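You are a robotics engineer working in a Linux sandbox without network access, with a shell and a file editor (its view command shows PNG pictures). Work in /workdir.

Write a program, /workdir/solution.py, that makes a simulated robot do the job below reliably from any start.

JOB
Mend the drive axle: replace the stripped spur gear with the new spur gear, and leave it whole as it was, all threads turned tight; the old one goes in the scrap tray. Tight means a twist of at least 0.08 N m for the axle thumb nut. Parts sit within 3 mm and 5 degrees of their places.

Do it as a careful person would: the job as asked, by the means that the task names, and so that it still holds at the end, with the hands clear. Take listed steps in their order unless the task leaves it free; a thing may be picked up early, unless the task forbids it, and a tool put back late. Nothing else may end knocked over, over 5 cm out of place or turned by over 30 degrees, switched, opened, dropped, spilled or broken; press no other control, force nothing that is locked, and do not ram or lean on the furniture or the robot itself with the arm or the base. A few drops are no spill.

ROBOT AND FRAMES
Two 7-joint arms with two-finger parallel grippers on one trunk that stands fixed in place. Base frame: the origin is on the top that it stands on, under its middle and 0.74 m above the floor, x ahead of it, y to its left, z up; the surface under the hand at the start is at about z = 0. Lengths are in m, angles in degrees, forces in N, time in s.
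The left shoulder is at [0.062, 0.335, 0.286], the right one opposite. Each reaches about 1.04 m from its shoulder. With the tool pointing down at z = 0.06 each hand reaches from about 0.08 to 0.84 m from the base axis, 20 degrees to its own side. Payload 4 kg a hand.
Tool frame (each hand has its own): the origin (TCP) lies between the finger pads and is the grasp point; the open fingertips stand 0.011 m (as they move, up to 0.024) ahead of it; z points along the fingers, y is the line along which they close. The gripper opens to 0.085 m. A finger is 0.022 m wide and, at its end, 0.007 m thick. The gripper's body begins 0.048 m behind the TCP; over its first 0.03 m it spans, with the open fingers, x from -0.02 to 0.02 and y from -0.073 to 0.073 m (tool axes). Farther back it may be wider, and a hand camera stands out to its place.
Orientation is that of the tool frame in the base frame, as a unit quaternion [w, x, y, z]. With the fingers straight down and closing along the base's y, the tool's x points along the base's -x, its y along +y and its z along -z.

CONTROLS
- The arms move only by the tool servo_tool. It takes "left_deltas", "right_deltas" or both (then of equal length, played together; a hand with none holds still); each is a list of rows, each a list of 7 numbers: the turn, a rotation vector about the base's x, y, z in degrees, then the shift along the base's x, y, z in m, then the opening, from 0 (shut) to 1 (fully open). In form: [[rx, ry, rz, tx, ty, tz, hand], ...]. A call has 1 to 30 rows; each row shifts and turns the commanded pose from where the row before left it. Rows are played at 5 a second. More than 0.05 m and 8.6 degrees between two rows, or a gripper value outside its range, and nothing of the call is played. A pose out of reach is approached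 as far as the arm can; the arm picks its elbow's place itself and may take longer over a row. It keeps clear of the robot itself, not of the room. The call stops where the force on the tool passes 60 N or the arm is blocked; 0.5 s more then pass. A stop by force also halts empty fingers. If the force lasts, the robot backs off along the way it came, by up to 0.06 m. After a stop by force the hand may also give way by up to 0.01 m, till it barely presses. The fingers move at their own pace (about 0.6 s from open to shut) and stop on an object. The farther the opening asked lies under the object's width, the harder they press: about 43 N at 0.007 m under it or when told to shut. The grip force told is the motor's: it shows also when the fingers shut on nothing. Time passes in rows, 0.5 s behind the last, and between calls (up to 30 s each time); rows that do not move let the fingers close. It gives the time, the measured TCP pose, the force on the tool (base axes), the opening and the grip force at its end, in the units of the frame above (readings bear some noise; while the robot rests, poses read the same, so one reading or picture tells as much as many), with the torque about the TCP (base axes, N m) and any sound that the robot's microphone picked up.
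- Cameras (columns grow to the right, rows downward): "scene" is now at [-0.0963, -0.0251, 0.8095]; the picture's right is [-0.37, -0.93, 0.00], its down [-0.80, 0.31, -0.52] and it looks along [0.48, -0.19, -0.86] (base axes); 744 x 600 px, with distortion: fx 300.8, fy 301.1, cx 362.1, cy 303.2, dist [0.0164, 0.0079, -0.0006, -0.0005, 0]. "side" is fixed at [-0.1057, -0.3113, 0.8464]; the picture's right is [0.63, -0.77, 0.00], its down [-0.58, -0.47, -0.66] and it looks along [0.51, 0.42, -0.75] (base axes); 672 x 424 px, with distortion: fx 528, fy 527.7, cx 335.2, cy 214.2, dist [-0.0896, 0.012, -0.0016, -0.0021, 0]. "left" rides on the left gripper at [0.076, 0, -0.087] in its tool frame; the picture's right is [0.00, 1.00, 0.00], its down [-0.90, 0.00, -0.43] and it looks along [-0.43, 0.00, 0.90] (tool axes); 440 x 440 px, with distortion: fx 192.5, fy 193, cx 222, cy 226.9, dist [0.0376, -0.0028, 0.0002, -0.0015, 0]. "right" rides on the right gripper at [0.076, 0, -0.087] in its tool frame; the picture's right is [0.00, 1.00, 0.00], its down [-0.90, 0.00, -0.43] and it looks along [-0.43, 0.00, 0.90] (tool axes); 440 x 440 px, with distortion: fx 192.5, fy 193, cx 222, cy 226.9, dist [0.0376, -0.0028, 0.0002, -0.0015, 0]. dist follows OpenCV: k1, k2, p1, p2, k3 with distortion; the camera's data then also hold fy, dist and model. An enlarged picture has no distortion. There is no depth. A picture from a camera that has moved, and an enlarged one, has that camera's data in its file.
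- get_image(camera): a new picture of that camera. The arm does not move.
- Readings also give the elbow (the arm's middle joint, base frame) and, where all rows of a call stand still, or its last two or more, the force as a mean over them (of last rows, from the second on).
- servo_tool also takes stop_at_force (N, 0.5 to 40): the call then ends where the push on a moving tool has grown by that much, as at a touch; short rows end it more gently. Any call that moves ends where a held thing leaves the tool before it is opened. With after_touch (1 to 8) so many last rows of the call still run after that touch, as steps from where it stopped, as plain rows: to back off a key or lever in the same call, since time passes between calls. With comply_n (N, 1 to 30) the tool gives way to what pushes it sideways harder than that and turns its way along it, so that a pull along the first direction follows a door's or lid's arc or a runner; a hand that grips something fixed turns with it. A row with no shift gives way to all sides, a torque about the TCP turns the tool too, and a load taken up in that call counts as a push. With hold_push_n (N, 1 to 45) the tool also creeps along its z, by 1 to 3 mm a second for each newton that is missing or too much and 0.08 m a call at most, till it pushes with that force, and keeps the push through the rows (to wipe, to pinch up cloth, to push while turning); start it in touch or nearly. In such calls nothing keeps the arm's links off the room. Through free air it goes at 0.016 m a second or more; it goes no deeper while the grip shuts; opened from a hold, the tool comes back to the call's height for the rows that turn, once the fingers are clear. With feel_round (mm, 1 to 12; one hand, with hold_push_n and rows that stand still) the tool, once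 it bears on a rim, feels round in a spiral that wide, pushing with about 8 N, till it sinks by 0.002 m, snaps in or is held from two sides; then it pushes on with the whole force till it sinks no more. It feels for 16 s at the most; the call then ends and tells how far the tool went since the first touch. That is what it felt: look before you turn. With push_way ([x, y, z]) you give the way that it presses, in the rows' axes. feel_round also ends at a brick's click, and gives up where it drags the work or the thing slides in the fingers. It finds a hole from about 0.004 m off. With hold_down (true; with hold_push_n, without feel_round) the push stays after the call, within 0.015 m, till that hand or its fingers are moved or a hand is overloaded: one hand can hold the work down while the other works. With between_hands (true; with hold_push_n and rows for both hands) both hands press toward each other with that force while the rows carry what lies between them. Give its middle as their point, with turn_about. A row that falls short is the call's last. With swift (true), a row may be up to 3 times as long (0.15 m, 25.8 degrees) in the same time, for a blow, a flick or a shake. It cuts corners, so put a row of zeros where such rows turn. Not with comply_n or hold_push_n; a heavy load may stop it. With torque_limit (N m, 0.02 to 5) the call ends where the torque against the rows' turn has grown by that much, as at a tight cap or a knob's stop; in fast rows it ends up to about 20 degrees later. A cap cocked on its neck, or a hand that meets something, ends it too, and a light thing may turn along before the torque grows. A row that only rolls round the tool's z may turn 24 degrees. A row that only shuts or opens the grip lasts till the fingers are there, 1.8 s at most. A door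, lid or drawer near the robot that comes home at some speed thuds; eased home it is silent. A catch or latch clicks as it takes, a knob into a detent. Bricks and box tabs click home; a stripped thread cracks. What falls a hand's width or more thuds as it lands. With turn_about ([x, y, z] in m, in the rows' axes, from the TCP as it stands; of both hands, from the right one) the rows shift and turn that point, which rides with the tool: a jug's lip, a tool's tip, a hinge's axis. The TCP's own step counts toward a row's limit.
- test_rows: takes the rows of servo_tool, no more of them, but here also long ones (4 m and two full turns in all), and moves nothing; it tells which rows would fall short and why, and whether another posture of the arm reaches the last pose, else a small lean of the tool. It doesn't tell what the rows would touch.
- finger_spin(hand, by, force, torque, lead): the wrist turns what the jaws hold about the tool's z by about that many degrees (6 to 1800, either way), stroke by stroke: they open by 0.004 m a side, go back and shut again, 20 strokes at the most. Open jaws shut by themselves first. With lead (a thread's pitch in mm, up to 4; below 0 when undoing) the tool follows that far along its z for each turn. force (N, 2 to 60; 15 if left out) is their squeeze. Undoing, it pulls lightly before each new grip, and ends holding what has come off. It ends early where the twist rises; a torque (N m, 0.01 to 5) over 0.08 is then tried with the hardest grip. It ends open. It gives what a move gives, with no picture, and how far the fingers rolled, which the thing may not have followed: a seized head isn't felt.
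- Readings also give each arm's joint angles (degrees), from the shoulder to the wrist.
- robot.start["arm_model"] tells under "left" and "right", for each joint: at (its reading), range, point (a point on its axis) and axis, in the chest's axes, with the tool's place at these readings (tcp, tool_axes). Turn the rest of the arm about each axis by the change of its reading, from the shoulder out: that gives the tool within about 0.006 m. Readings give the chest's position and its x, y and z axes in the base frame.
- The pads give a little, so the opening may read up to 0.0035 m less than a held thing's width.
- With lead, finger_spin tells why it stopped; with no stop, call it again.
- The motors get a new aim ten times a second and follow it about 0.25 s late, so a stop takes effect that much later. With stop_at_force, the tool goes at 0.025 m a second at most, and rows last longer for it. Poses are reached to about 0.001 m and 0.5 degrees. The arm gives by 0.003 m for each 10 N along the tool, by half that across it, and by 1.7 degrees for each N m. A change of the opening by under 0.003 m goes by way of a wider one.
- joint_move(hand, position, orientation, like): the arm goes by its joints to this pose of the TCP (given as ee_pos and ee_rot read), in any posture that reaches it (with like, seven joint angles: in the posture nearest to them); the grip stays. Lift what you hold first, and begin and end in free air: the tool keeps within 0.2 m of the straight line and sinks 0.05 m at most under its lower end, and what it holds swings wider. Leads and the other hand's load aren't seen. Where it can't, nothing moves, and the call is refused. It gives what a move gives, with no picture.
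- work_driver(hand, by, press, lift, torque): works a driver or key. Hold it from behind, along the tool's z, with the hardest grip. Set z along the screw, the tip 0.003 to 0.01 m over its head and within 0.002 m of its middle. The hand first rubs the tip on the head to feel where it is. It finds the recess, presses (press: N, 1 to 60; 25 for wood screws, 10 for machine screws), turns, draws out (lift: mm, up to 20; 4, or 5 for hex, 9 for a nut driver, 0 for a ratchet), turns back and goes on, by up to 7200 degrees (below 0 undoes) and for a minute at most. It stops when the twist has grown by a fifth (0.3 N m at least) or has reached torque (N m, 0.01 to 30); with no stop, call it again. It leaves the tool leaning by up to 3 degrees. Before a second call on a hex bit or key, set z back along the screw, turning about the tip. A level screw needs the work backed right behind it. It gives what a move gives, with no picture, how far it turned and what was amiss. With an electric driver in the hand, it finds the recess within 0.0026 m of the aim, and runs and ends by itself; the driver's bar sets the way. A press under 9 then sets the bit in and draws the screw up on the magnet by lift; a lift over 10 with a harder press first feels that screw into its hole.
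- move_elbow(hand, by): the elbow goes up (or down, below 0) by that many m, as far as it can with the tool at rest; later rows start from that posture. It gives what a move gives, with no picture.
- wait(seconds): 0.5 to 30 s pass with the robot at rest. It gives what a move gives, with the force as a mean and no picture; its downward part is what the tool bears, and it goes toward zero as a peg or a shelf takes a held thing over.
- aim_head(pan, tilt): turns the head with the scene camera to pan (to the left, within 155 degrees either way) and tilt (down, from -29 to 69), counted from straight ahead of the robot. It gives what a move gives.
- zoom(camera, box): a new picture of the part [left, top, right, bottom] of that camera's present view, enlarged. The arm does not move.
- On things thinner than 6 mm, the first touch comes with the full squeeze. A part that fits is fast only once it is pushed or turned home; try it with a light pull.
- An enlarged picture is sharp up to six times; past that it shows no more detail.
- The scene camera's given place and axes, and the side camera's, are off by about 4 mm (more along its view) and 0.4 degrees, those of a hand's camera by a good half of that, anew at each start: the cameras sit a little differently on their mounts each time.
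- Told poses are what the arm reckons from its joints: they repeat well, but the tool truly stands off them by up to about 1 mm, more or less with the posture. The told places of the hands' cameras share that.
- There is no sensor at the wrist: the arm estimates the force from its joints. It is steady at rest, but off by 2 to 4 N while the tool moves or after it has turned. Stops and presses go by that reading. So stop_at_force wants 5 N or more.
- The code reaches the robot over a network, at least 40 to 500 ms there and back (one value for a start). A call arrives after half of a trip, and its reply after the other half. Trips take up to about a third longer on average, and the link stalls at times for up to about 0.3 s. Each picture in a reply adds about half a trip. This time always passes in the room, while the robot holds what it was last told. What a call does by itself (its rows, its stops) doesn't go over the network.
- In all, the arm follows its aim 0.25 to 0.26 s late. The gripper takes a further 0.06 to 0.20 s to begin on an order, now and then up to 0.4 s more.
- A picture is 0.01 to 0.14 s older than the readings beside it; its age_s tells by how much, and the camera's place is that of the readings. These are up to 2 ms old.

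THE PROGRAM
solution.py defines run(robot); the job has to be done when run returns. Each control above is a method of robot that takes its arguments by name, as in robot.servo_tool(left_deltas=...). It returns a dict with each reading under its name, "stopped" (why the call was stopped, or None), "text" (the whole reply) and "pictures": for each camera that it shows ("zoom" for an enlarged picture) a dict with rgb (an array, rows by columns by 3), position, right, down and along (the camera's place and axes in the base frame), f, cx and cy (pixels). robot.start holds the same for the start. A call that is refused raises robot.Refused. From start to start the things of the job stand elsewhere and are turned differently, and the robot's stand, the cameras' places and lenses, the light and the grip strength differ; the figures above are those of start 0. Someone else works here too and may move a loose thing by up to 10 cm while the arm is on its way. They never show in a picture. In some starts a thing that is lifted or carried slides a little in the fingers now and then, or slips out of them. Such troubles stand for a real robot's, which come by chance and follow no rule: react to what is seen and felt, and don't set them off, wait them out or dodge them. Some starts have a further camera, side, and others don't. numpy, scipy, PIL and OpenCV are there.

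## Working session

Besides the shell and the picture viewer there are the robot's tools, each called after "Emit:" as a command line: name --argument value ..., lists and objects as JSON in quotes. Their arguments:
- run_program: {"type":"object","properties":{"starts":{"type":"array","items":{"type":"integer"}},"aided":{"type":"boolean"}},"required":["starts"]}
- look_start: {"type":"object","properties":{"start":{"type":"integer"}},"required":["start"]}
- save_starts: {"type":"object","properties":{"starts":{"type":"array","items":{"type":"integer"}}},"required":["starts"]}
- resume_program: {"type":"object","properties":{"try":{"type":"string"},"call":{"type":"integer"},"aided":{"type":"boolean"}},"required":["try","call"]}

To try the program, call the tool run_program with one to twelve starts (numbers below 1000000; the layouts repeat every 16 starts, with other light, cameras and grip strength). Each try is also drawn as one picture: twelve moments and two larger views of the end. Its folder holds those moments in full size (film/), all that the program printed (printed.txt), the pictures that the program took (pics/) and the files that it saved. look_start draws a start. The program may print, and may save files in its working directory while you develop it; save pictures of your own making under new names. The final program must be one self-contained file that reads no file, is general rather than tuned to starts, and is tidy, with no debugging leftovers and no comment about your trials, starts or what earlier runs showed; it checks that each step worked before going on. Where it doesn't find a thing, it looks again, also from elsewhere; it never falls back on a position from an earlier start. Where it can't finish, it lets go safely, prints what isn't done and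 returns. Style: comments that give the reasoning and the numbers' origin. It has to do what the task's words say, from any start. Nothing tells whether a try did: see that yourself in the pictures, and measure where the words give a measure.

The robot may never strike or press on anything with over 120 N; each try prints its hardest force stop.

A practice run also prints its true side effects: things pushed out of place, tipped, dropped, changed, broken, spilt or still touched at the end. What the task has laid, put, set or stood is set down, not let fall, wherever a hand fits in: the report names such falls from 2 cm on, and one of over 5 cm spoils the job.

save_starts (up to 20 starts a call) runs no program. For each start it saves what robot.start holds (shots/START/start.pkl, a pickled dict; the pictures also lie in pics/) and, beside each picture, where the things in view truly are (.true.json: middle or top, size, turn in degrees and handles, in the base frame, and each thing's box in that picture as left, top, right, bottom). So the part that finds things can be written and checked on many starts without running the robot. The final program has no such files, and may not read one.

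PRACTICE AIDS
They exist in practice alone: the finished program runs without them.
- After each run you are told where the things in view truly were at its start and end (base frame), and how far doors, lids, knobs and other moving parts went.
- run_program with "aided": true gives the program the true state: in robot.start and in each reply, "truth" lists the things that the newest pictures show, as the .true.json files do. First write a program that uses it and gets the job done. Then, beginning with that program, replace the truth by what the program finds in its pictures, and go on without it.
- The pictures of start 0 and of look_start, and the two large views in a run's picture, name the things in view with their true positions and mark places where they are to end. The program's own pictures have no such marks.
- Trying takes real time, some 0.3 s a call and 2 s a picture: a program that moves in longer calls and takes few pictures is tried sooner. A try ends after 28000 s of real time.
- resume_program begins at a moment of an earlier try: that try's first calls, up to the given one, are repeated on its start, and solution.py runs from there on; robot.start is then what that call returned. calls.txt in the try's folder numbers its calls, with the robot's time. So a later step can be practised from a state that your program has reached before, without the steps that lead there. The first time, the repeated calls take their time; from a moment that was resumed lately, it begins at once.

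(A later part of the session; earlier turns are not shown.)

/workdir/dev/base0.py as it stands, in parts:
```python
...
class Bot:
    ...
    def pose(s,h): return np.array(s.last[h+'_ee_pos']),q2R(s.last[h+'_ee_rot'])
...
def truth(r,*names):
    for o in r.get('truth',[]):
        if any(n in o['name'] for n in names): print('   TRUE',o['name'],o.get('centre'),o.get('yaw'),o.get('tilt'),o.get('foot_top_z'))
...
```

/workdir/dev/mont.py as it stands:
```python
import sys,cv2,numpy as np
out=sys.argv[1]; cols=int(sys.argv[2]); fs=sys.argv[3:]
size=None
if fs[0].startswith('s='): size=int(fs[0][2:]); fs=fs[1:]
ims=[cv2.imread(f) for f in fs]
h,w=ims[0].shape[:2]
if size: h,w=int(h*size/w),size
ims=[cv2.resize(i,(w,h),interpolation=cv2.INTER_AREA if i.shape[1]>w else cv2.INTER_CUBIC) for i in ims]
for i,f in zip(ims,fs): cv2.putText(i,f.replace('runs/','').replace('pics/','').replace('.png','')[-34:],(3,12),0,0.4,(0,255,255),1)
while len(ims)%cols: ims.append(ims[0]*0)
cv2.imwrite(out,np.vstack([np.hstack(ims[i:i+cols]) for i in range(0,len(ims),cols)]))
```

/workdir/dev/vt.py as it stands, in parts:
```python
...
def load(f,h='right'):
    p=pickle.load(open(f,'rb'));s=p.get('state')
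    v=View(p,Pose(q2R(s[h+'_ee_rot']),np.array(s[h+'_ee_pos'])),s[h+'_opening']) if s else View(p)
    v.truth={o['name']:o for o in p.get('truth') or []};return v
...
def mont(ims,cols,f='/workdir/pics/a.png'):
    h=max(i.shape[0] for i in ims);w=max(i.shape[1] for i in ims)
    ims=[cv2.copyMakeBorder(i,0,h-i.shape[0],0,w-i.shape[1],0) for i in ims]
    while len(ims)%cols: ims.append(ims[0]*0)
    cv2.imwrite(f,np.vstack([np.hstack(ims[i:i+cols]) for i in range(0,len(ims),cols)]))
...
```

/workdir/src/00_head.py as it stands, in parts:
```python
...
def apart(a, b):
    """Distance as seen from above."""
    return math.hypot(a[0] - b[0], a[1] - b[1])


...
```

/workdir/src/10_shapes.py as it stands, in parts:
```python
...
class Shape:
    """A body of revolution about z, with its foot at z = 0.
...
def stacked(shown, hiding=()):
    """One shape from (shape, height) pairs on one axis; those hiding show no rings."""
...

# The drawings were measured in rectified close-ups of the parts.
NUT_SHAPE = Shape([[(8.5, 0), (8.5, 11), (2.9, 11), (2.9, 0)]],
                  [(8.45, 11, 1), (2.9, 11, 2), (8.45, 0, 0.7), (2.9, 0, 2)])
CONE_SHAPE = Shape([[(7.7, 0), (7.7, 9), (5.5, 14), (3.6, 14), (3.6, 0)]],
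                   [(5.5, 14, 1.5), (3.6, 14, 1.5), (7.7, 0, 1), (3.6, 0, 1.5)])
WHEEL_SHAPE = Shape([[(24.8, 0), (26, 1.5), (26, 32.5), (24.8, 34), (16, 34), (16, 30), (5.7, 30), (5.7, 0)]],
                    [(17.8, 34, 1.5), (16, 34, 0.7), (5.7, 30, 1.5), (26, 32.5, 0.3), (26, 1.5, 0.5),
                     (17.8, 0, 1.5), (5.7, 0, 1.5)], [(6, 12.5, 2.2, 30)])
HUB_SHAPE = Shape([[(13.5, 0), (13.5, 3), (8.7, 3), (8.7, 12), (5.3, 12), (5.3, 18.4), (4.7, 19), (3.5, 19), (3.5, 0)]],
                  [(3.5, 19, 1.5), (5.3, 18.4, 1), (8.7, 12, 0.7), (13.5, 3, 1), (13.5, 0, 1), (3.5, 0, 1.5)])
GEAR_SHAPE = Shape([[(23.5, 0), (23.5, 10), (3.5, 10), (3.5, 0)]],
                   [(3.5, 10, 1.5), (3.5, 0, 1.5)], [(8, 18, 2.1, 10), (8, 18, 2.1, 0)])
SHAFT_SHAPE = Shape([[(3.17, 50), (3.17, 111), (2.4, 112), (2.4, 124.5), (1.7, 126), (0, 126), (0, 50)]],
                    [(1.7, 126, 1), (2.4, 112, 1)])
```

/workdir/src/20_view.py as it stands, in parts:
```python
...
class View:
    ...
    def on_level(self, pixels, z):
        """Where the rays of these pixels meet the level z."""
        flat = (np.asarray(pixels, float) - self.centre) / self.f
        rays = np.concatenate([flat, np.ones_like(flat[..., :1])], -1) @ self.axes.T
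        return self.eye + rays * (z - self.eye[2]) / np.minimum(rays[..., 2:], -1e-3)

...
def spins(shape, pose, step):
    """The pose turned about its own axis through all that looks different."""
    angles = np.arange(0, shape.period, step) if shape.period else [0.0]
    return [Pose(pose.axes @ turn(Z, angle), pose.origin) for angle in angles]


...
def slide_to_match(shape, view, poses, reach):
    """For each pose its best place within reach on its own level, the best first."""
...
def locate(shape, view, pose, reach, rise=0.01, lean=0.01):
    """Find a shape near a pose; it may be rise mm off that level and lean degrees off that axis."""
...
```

View /workdir/pics/a.png

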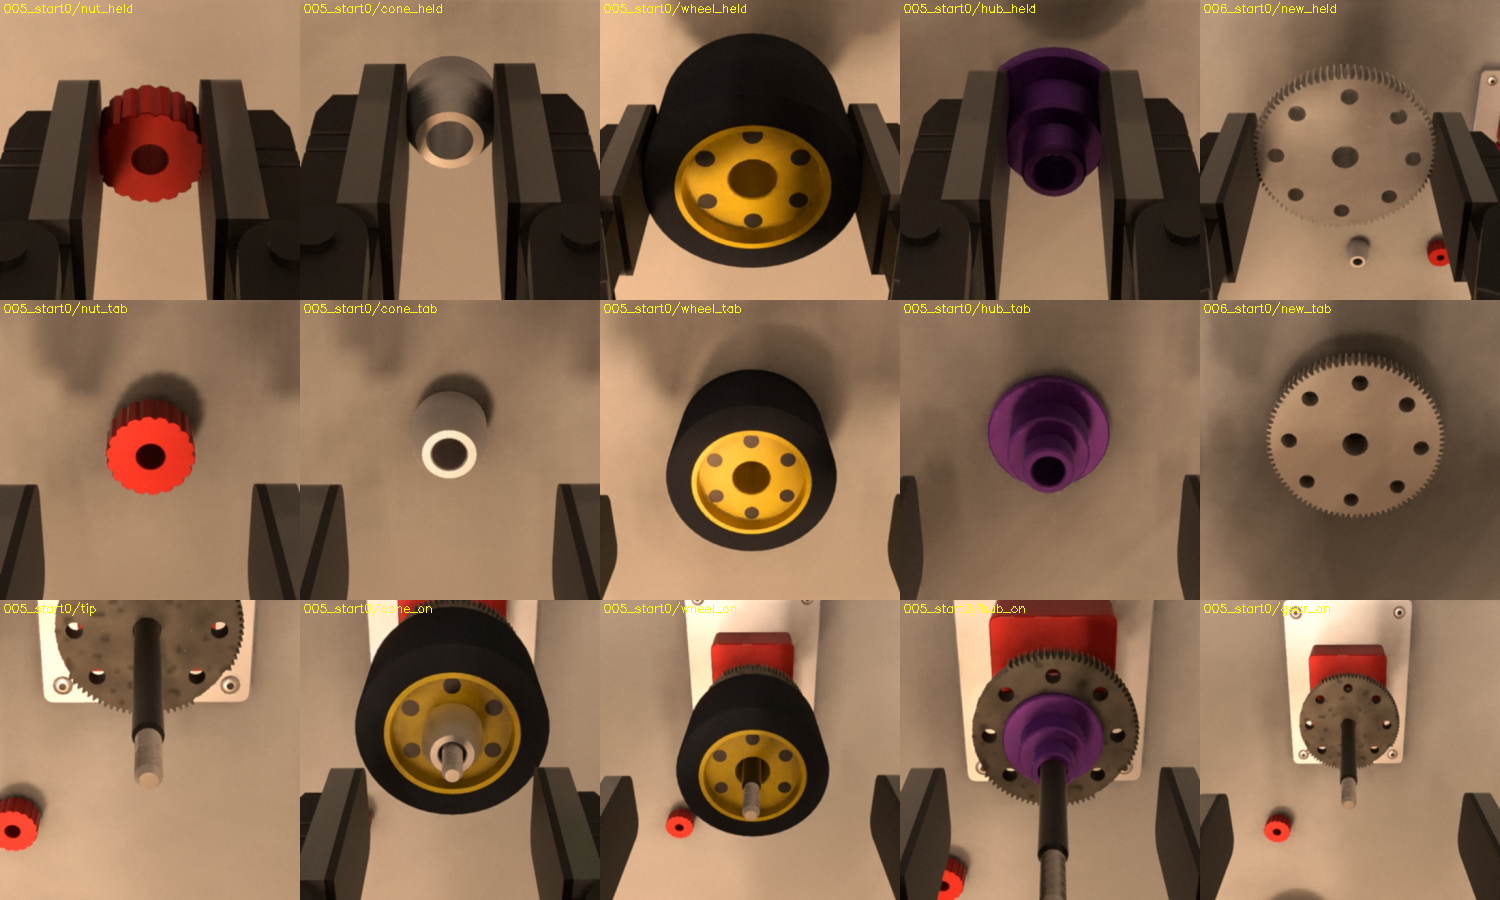

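```bash
cd /workdir && python dev/mont.py pics/a.png 4 s=380 runs/008_start1/{over,cal0,cal1,cal6}.png runs/006_start0/{old_grip,old_held,old_tray,new_on}.png; python - <<'E'
import pickle
s=pickle.load(open('shots/6/start.pkl','rb'))
print(s['arm_model']['left']); print(s['left_joint angles'],s['right_joint angles'],s['chest axes'],s['left_ee_pos'],s['right_ee_pos'])
print({k:v for k,v in s['pictures']['left'].items() if k!='rgb'})
E
```

```text
{'at': [14.16, 8.37, -25.06, 85.78, 3.55, 86.63, 140.81], 'range': [[-175.0, 175.0], [-126.0, 126.0], [-175.0, 175.0], [2.0, 145.0], [-175.0, 175.0], [-117.0, 117.0], [-175.0, 175.0]], 'point': [[0.06, 0.33, -0.1283], [0.0613, 0.3352, 0.0], [0.0926, 0.3339, 0.2082], [0.1183, 0.3215, 0.4167], [0.2755, 0.185, 0.4049], [0.3574, 0.1181, 0.3987], [0.3573, 0.118, 0.2312]], 'axis': [[0.0, 0.0, -1.0], [0.2446, 0.9696, 0.0], [0.1411, -0.0356, 0.9894], [0.6279, 0.7759, -0.0617], [0.7737, -0.6308, -0.0587], [0.6319, 0.775, 0.0002], [0.0002, 0.0002, -1.0]], 'slides': [False, False, False, False, False, False, False], 'tcp': [0.3573, 0.118, 0.0892], 'tool_axes': [[-1.0, 0.0, -0.0002], [0.0, 1.0, 0.0002], [0.0002, 0.0002, -1.0]]}
[14.2, 8.4, -25.1, 85.8, 3.6, 86.6, 140.8] [-41.4, 32.8, -83.5, 81.2, 32.7, 93.9, 141.5] [[1.0, 0.0, 0.0], [0.0, 1.0, 0.0], [0.0, 0.0, 1.0]] [0.3571, 0.1181, 0.3748] [0.4623, -0.2861, 0.3583]
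{'position': array([0.2812, 0.1185, 0.4618]), 'right': array([-4.0e-04,  1.0e+00,  1.1e-03]), 'down': array([ 9.026e-01, -2.000e-04,  4.304e-01]), 'along': array([ 0.4305,  0.0011, -0.9026]), 'f': 192.5, 'cx': 222.0, 'cy': 226.9, 'fy': 193.0, 'dist': array([ 0.0376, -0.0028,  0.0002, -0.0015,  0.    ]), 'model': 'radial', 'age_s': 0.046}
```

View /workdir/pics/a.png

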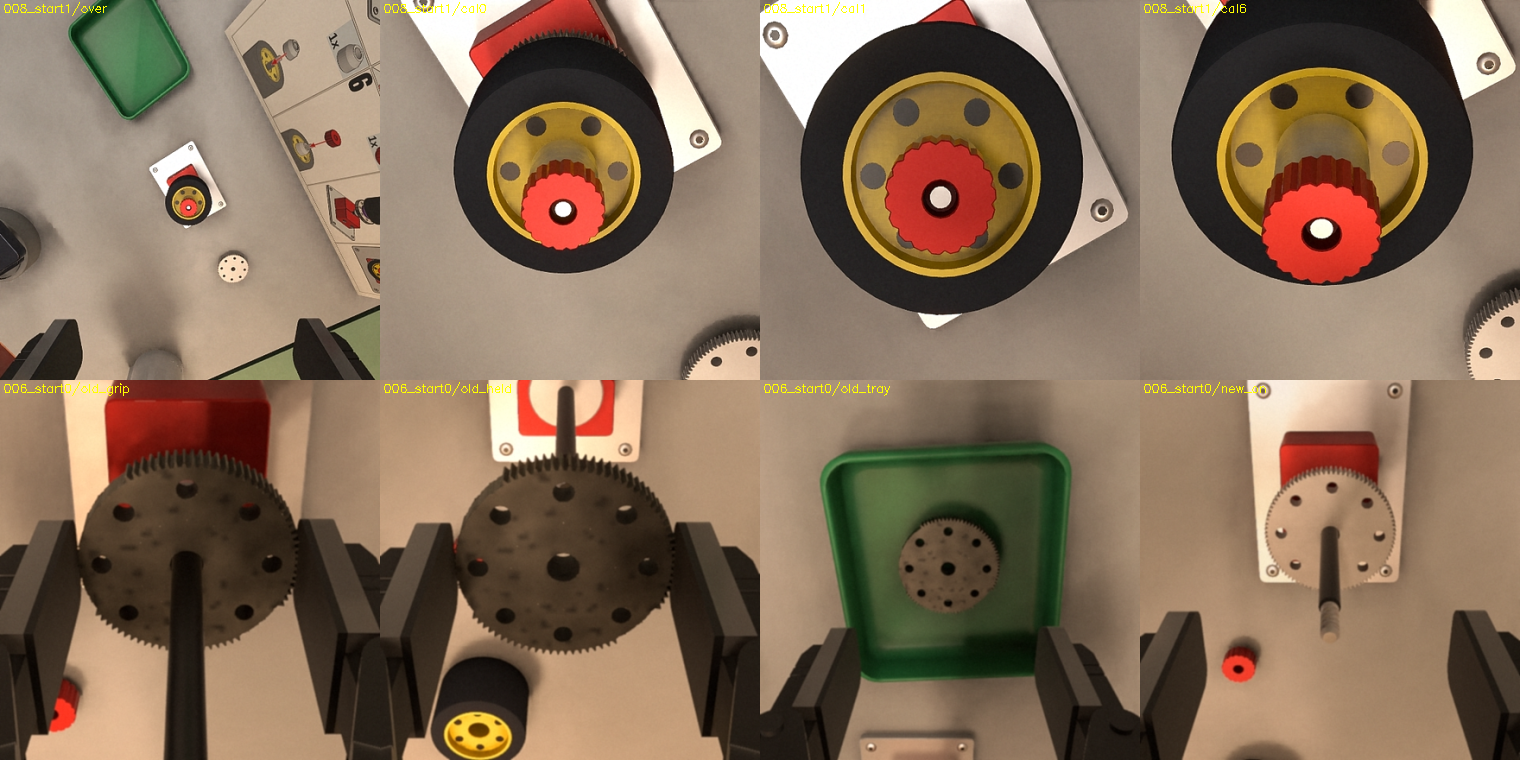

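```bash
cd /workdir && cat > dev/t3.py <<'E'
exec(open('dev/vt.py').read())
v=load('runs/006_start0/new_on.pkl');k=440/380
for z in (0.004,0.006): print('foot',z,v.on_level(np.array([[1284-1140,432-380],[1374-1140,432-380]])*k,z)/MM)
for z in (0.036,0.04,0.044,0.048): print('near top',z,(v.on_level(np.array([[1279-1140,446-380],[1378-1140,446-380]])*k,z)/MM).ravel())
v=load('runs/006_start0/old_held.pkl')
for z in (0.036,0.04,0.044,0.048): print('far top',z,(v.on_level(np.array([[519-380,436-380],[614-380,436-380]])*k,z)/MM).ravel())
E
python dev/t3.py; python dev/mont.py pics/a.png 3 s=500 runs/006_start0/{old_held,new_on}.png runs/008_start1/scene1.png
```

```text
foot 0.004 [[356.89 -42.82   4.  ]
 [396.37 -42.82   4.  ]]
foot 0.006 [[357.06 -42.39   6.  ]
 [396.2  -42.39   6.  ]]
near top 0.036 [357.46 -41.35  36.   395.31 -41.35  36.  ]
near top 0.04 [357.83 -40.4   40.   394.93 -40.4   40.  ]
near top 0.044 [358.21 -39.44  44.   394.54 -39.44  44.  ]
near top 0.048 [358.59 -38.48  48.   394.16 -38.49  48.  ]
far top 0.036 [357.6  -90.96  36.   396.37 -90.82  36.  ]
far top 0.04 [357.93 -89.29  40.   396.03 -89.14  40.  ]
far top 0.044 [358.26 -87.61  44.   395.69 -87.47  44.  ]
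far top 0.048 [358.59 -85.94  48.   395.35 -85.8   48.  ]
```

View /workdir/pics/a.png

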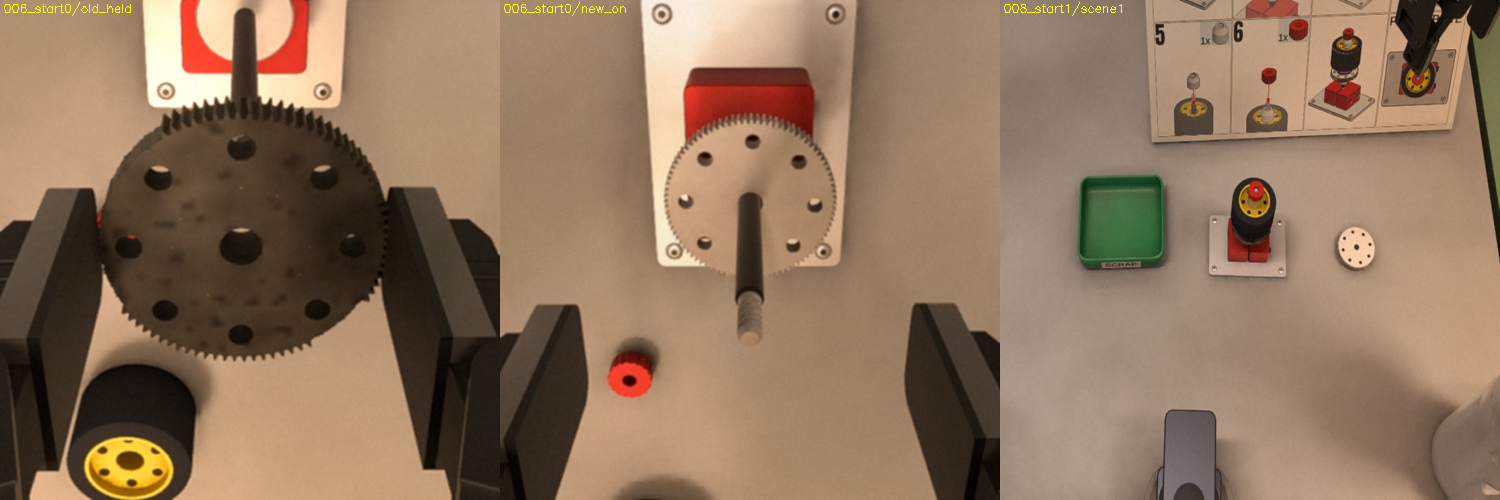

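```bash
cd /workdir && python - <<'E'
s=open('src/10_shapes.py').read()
i=s.index('# The drawings were measured')
s=s[:i]+'''# The drawings were measured in rectified close-ups of the parts.
NUT_SHAPE = Shape([[(6, 0), (6, 2.5), (8.7, 2.5), (8.7, 10.7), (2.95, 10.7), (2.95, 0)]],
                  [(8.8, 10.7, 1), (2.95, 10.7, 2), (8.8, 2.5, 0.7), (6, 0, 1), (2.95, 0, 2)])
CONE_SHAPE = Shape([[(7.75, 0), (7.75, 9), (5.55, 14), (3.6, 14), (3.6, 0)]],
                   [(5.55, 14, 1.5), (3.6, 14, 1.5), (7.75, 0, 1), (3.6, 0, 1.5)])
WHEEL_SHAPE = Shape([[(25.8, 0), (25.8, 33.8), (16.5, 33.8), (16.5, 29.8), (5.7, 29.8), (5.7, 0)]],
                    [(18, 33.8, 1.5), (16.5, 33.8, 0.7), (5.7, 29.8, 1.5), (25.7, 33.5, 0.3), (25.7, 0.3, 0.5),
                     (18, 0, 1.5), (5.7, 0, 1.5)], [(6, 12.8, 2.35, 29.8)])
HUB_SHAPE = Shape([[(13.5, 0), (13.5, 3), (8.7, 3), (8.7, 12), (5.3, 12), (5.3, 18.4), (4.7, 19), (3.5, 19), (3.5, 0)]],
                  [(3.5, 19, 1.5), (5.3, 18.4, 1), (8.7, 12, 0.7), (13.5, 3, 1), (13.5, 0, 1), (3.5, 0, 1.5)])
GEAR_SHAPE = Shape([[(23.5, 0), (23.5, 10), (3.5, 10), (3.5, 0)]],
                   [(3.5, 10, 1.5), (3.5, 0, 1.5)], [(8, 18, 2.1, 10), (8, 18, 2.1, 0)])
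# From afar the teeth blur into a plain rim.
FAR_GEAR_SHAPE = Shape(GEAR_SHAPE.outlines, GEAR_SHAPE.rings + [(23.5, 10, 1), (23.5, 0, 1)], GEAR_SHAPE.spots)
SHAFT_SHAPE = Shape([[(3.17, 50), (3.17, 111), (2.4, 112), (2.4, 124.5), (1.7, 126), (0, 126), (0, 50)]],
                    [(1.7, 126, 1), (2.4, 112, 1)])
AXLE_SHAPE = stacked([(WHEEL_SHAPE, 0.072), (NUT_SHAPE, 0.1166)], [(CONE_SHAPE, 0.102)])
'''
open('src/10_shapes.py','w').write(s)
E
cat > dev/t3.py <<'E'
exec(open('dev/vt.py').read())
def scan(shape, view, attitudes, level, count=4):
    hits=[]
    for u in np.arange(60,view.size[0],120):
        for w in np.arange(60,view.size[1],120):
            seed=view.on_level([u,w],level)
            if apart(seed,view.eye)>0.9: continue
            reach=75*np.linalg.norm(seed-view.eye)/view.f
            hits.append(slide_to_match(shape,view,[Pose(a,o+at(seed,0)) for a,o in attitudes],reach)[0])
    hits.sort(key=lambda h:-h.match);out=[]
    for h in hits:
        if all(apart(h.pose.origin,o.pose.origin)>0.02 for o in out): out.append(h)
    return out[:count]
ims=[]
for s in (1,2,4,6,11,14):
  for n in ('scene0','over'):
    v=load(f'runs/008_start{s}/{n}.pkl');
    if n!='over': v.tool=None
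    for nm,S,l in (('foam wheel',AXLE_SHAPE,.106),('new spur gear',FAR_GEAR_SHAPE,.01)):
        t=time.time();hs=scan(S,v,spins(S,Pose(np.eye(3),np.zeros(3)),9),l)
        T=v.truth.get(nm,{}).get('centre',[9,9])
        fs=[locate(S,v,h.pose,0.004) for h in hs]
        print(s,n,nm[:4],' '.join(f'[{h.match:.2f} {f.match:.2f} d={apart(f.pose.origin,T)/MM:.0f}]' for h,f in zip(hs,fs)),round(time.time()-t,1))
    L=cv2.GaussianBlur(np.log(v.rgb.astype(np.float32)+10),(0,0),1.5)
    g=L[...,1]-(L[...,0]+L[...,2])/2
    if n=='scene0': ims+=[cv2.resize(np.hstack([v.rgb[:,:,::-1],np.dstack([np.clip(v.strength/v.grain*128,0,255)]*2+[np.clip(g*400,0,255)]).astype('uint8')]),None,fx=.5,fy=.5,interpolation=cv2.INTER_AREA)]
mont(ims,2)
E
python dev/t3.py
```

```text
1 scene0 foam [0.63 0.87 d=7] [0.26 0.36 d=245] [0.23 0.26 d=119] [0.22 0.33 d=163] 2.1
1 scene0 new  [0.53 0.89 d=8] [0.39 0.47 d=155] [0.36 0.43 d=249] [0.25 0.37 d=205] 1.2
1 over foam [0.53 0.89 d=2] [0.20 0.30 d=148] [0.20 0.21 d=163] [0.19 0.34 d=173] 1.5
1 over new  [0.41 0.61 d=125] [0.38 0.88 d=3] [0.18 0.44 d=177] [0.17 0.27 d=279] 0.8
2 scene0 foam [0.65 0.86 d=4] [0.31 0.39 d=142] [0.23 0.25 d=81] [0.22 0.36 d=179] 2.2
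2 scene0 new  [0.55 0.93 d=4] [0.43 0.49 d=237] [0.42 0.50 d=85] [0.29 0.40 d=243] 1.2
2 over foam [0.54 0.88 d=2] [0.27 0.40 d=165] [0.23 0.35 d=198] [0.18 0.27 d=157] 1.5
2 over new  [0.43 0.97 d=2] [0.38 0.62 d=90] [0.29 0.38 d=227] [0.25 0.40 d=222] 0.8
4 scene0 foam [0.57 0.85 d=10] [0.26 0.41 d=155] [0.21 0.35 d=191] [0.18 0.37 d=157] 2.0
4 scene0 new  [0.38 0.47 d=157] [0.37 0.45 d=29] [0.26 0.42 d=129] [0.26 0.42 d=189] 1.2
4 over foam [0.63 0.00 d=283] [0.54 0.87 d=2] [0.28 0.37 d=198] [0.27 0.41 d=181] 1.4
4 over new  [0.46 0.96 d=2] [0.46 0.62 d=94] [0.32 0.46 d=166] [0.27 0.39 d=153] 0.8
6 scene0 foam [0.66 0.90 d=11] [0.28 0.36 d=215] [0.27 0.39 d=207] [0.25 0.31 d=210] 2.1
6 scene0 new  [0.52 0.87 d=12] [0.39 0.39 d=270] [0.32 0.41 d=360] [0.24 0.38 d=416] 1.2
6 over foam [0.78 0.17 d=205] [0.54 0.84 d=2] [0.21 0.20 d=112] [0.21 0.47 d=189] 1.5
6 over new  [0.45 0.60 d=251] [0.33 0.90 d=6] [0.22 0.33 d=392] [0.20 0.22 d=370] 0.8
11 scene0 foam [0.62 0.89 d=1] [0.26 0.40 d=232] [0.25 0.30 d=148] [0.22 0.39 d=203] 2.2
11 scene0 new  [0.51 0.92 d=2] [0.40 0.47 d=168] [0.34 0.45 d=298] [0.23 0.41 d=259] 1.1
11 over foam [0.52 0.85 d=3] [0.33 0.36 d=210] [0.29 0.43 d=254] [0.25 0.33 d=140] 1.5
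11 over new  [0.43 0.55 d=180] [0.38 0.94 d=4] [0.33 0.44 d=289] [0.29 0.39 d=273] 0.8
14 scene0 foam [0.68 0.91 d=8] [0.30 0.38 d=200] [0.27 0.32 d=115] [0.23 0.36 d=191] 2.1
14 scene0 new  [0.52 0.91 d=9] [0.38 0.39 d=123] [0.32 0.35 d=159] [0.23 0.35 d=320] 1.1
14 over foam [0.67 0.61 d=264] [0.51 0.88 d=3] [0.26 0.36 d=126] [0.24 0.33 d=194] 1.4
14 over new  [0.40 0.62 d=169] [0.37 0.86 d=4] [0.22 0.45 d=191] [0.21 0.42 d=147] 0.8
```

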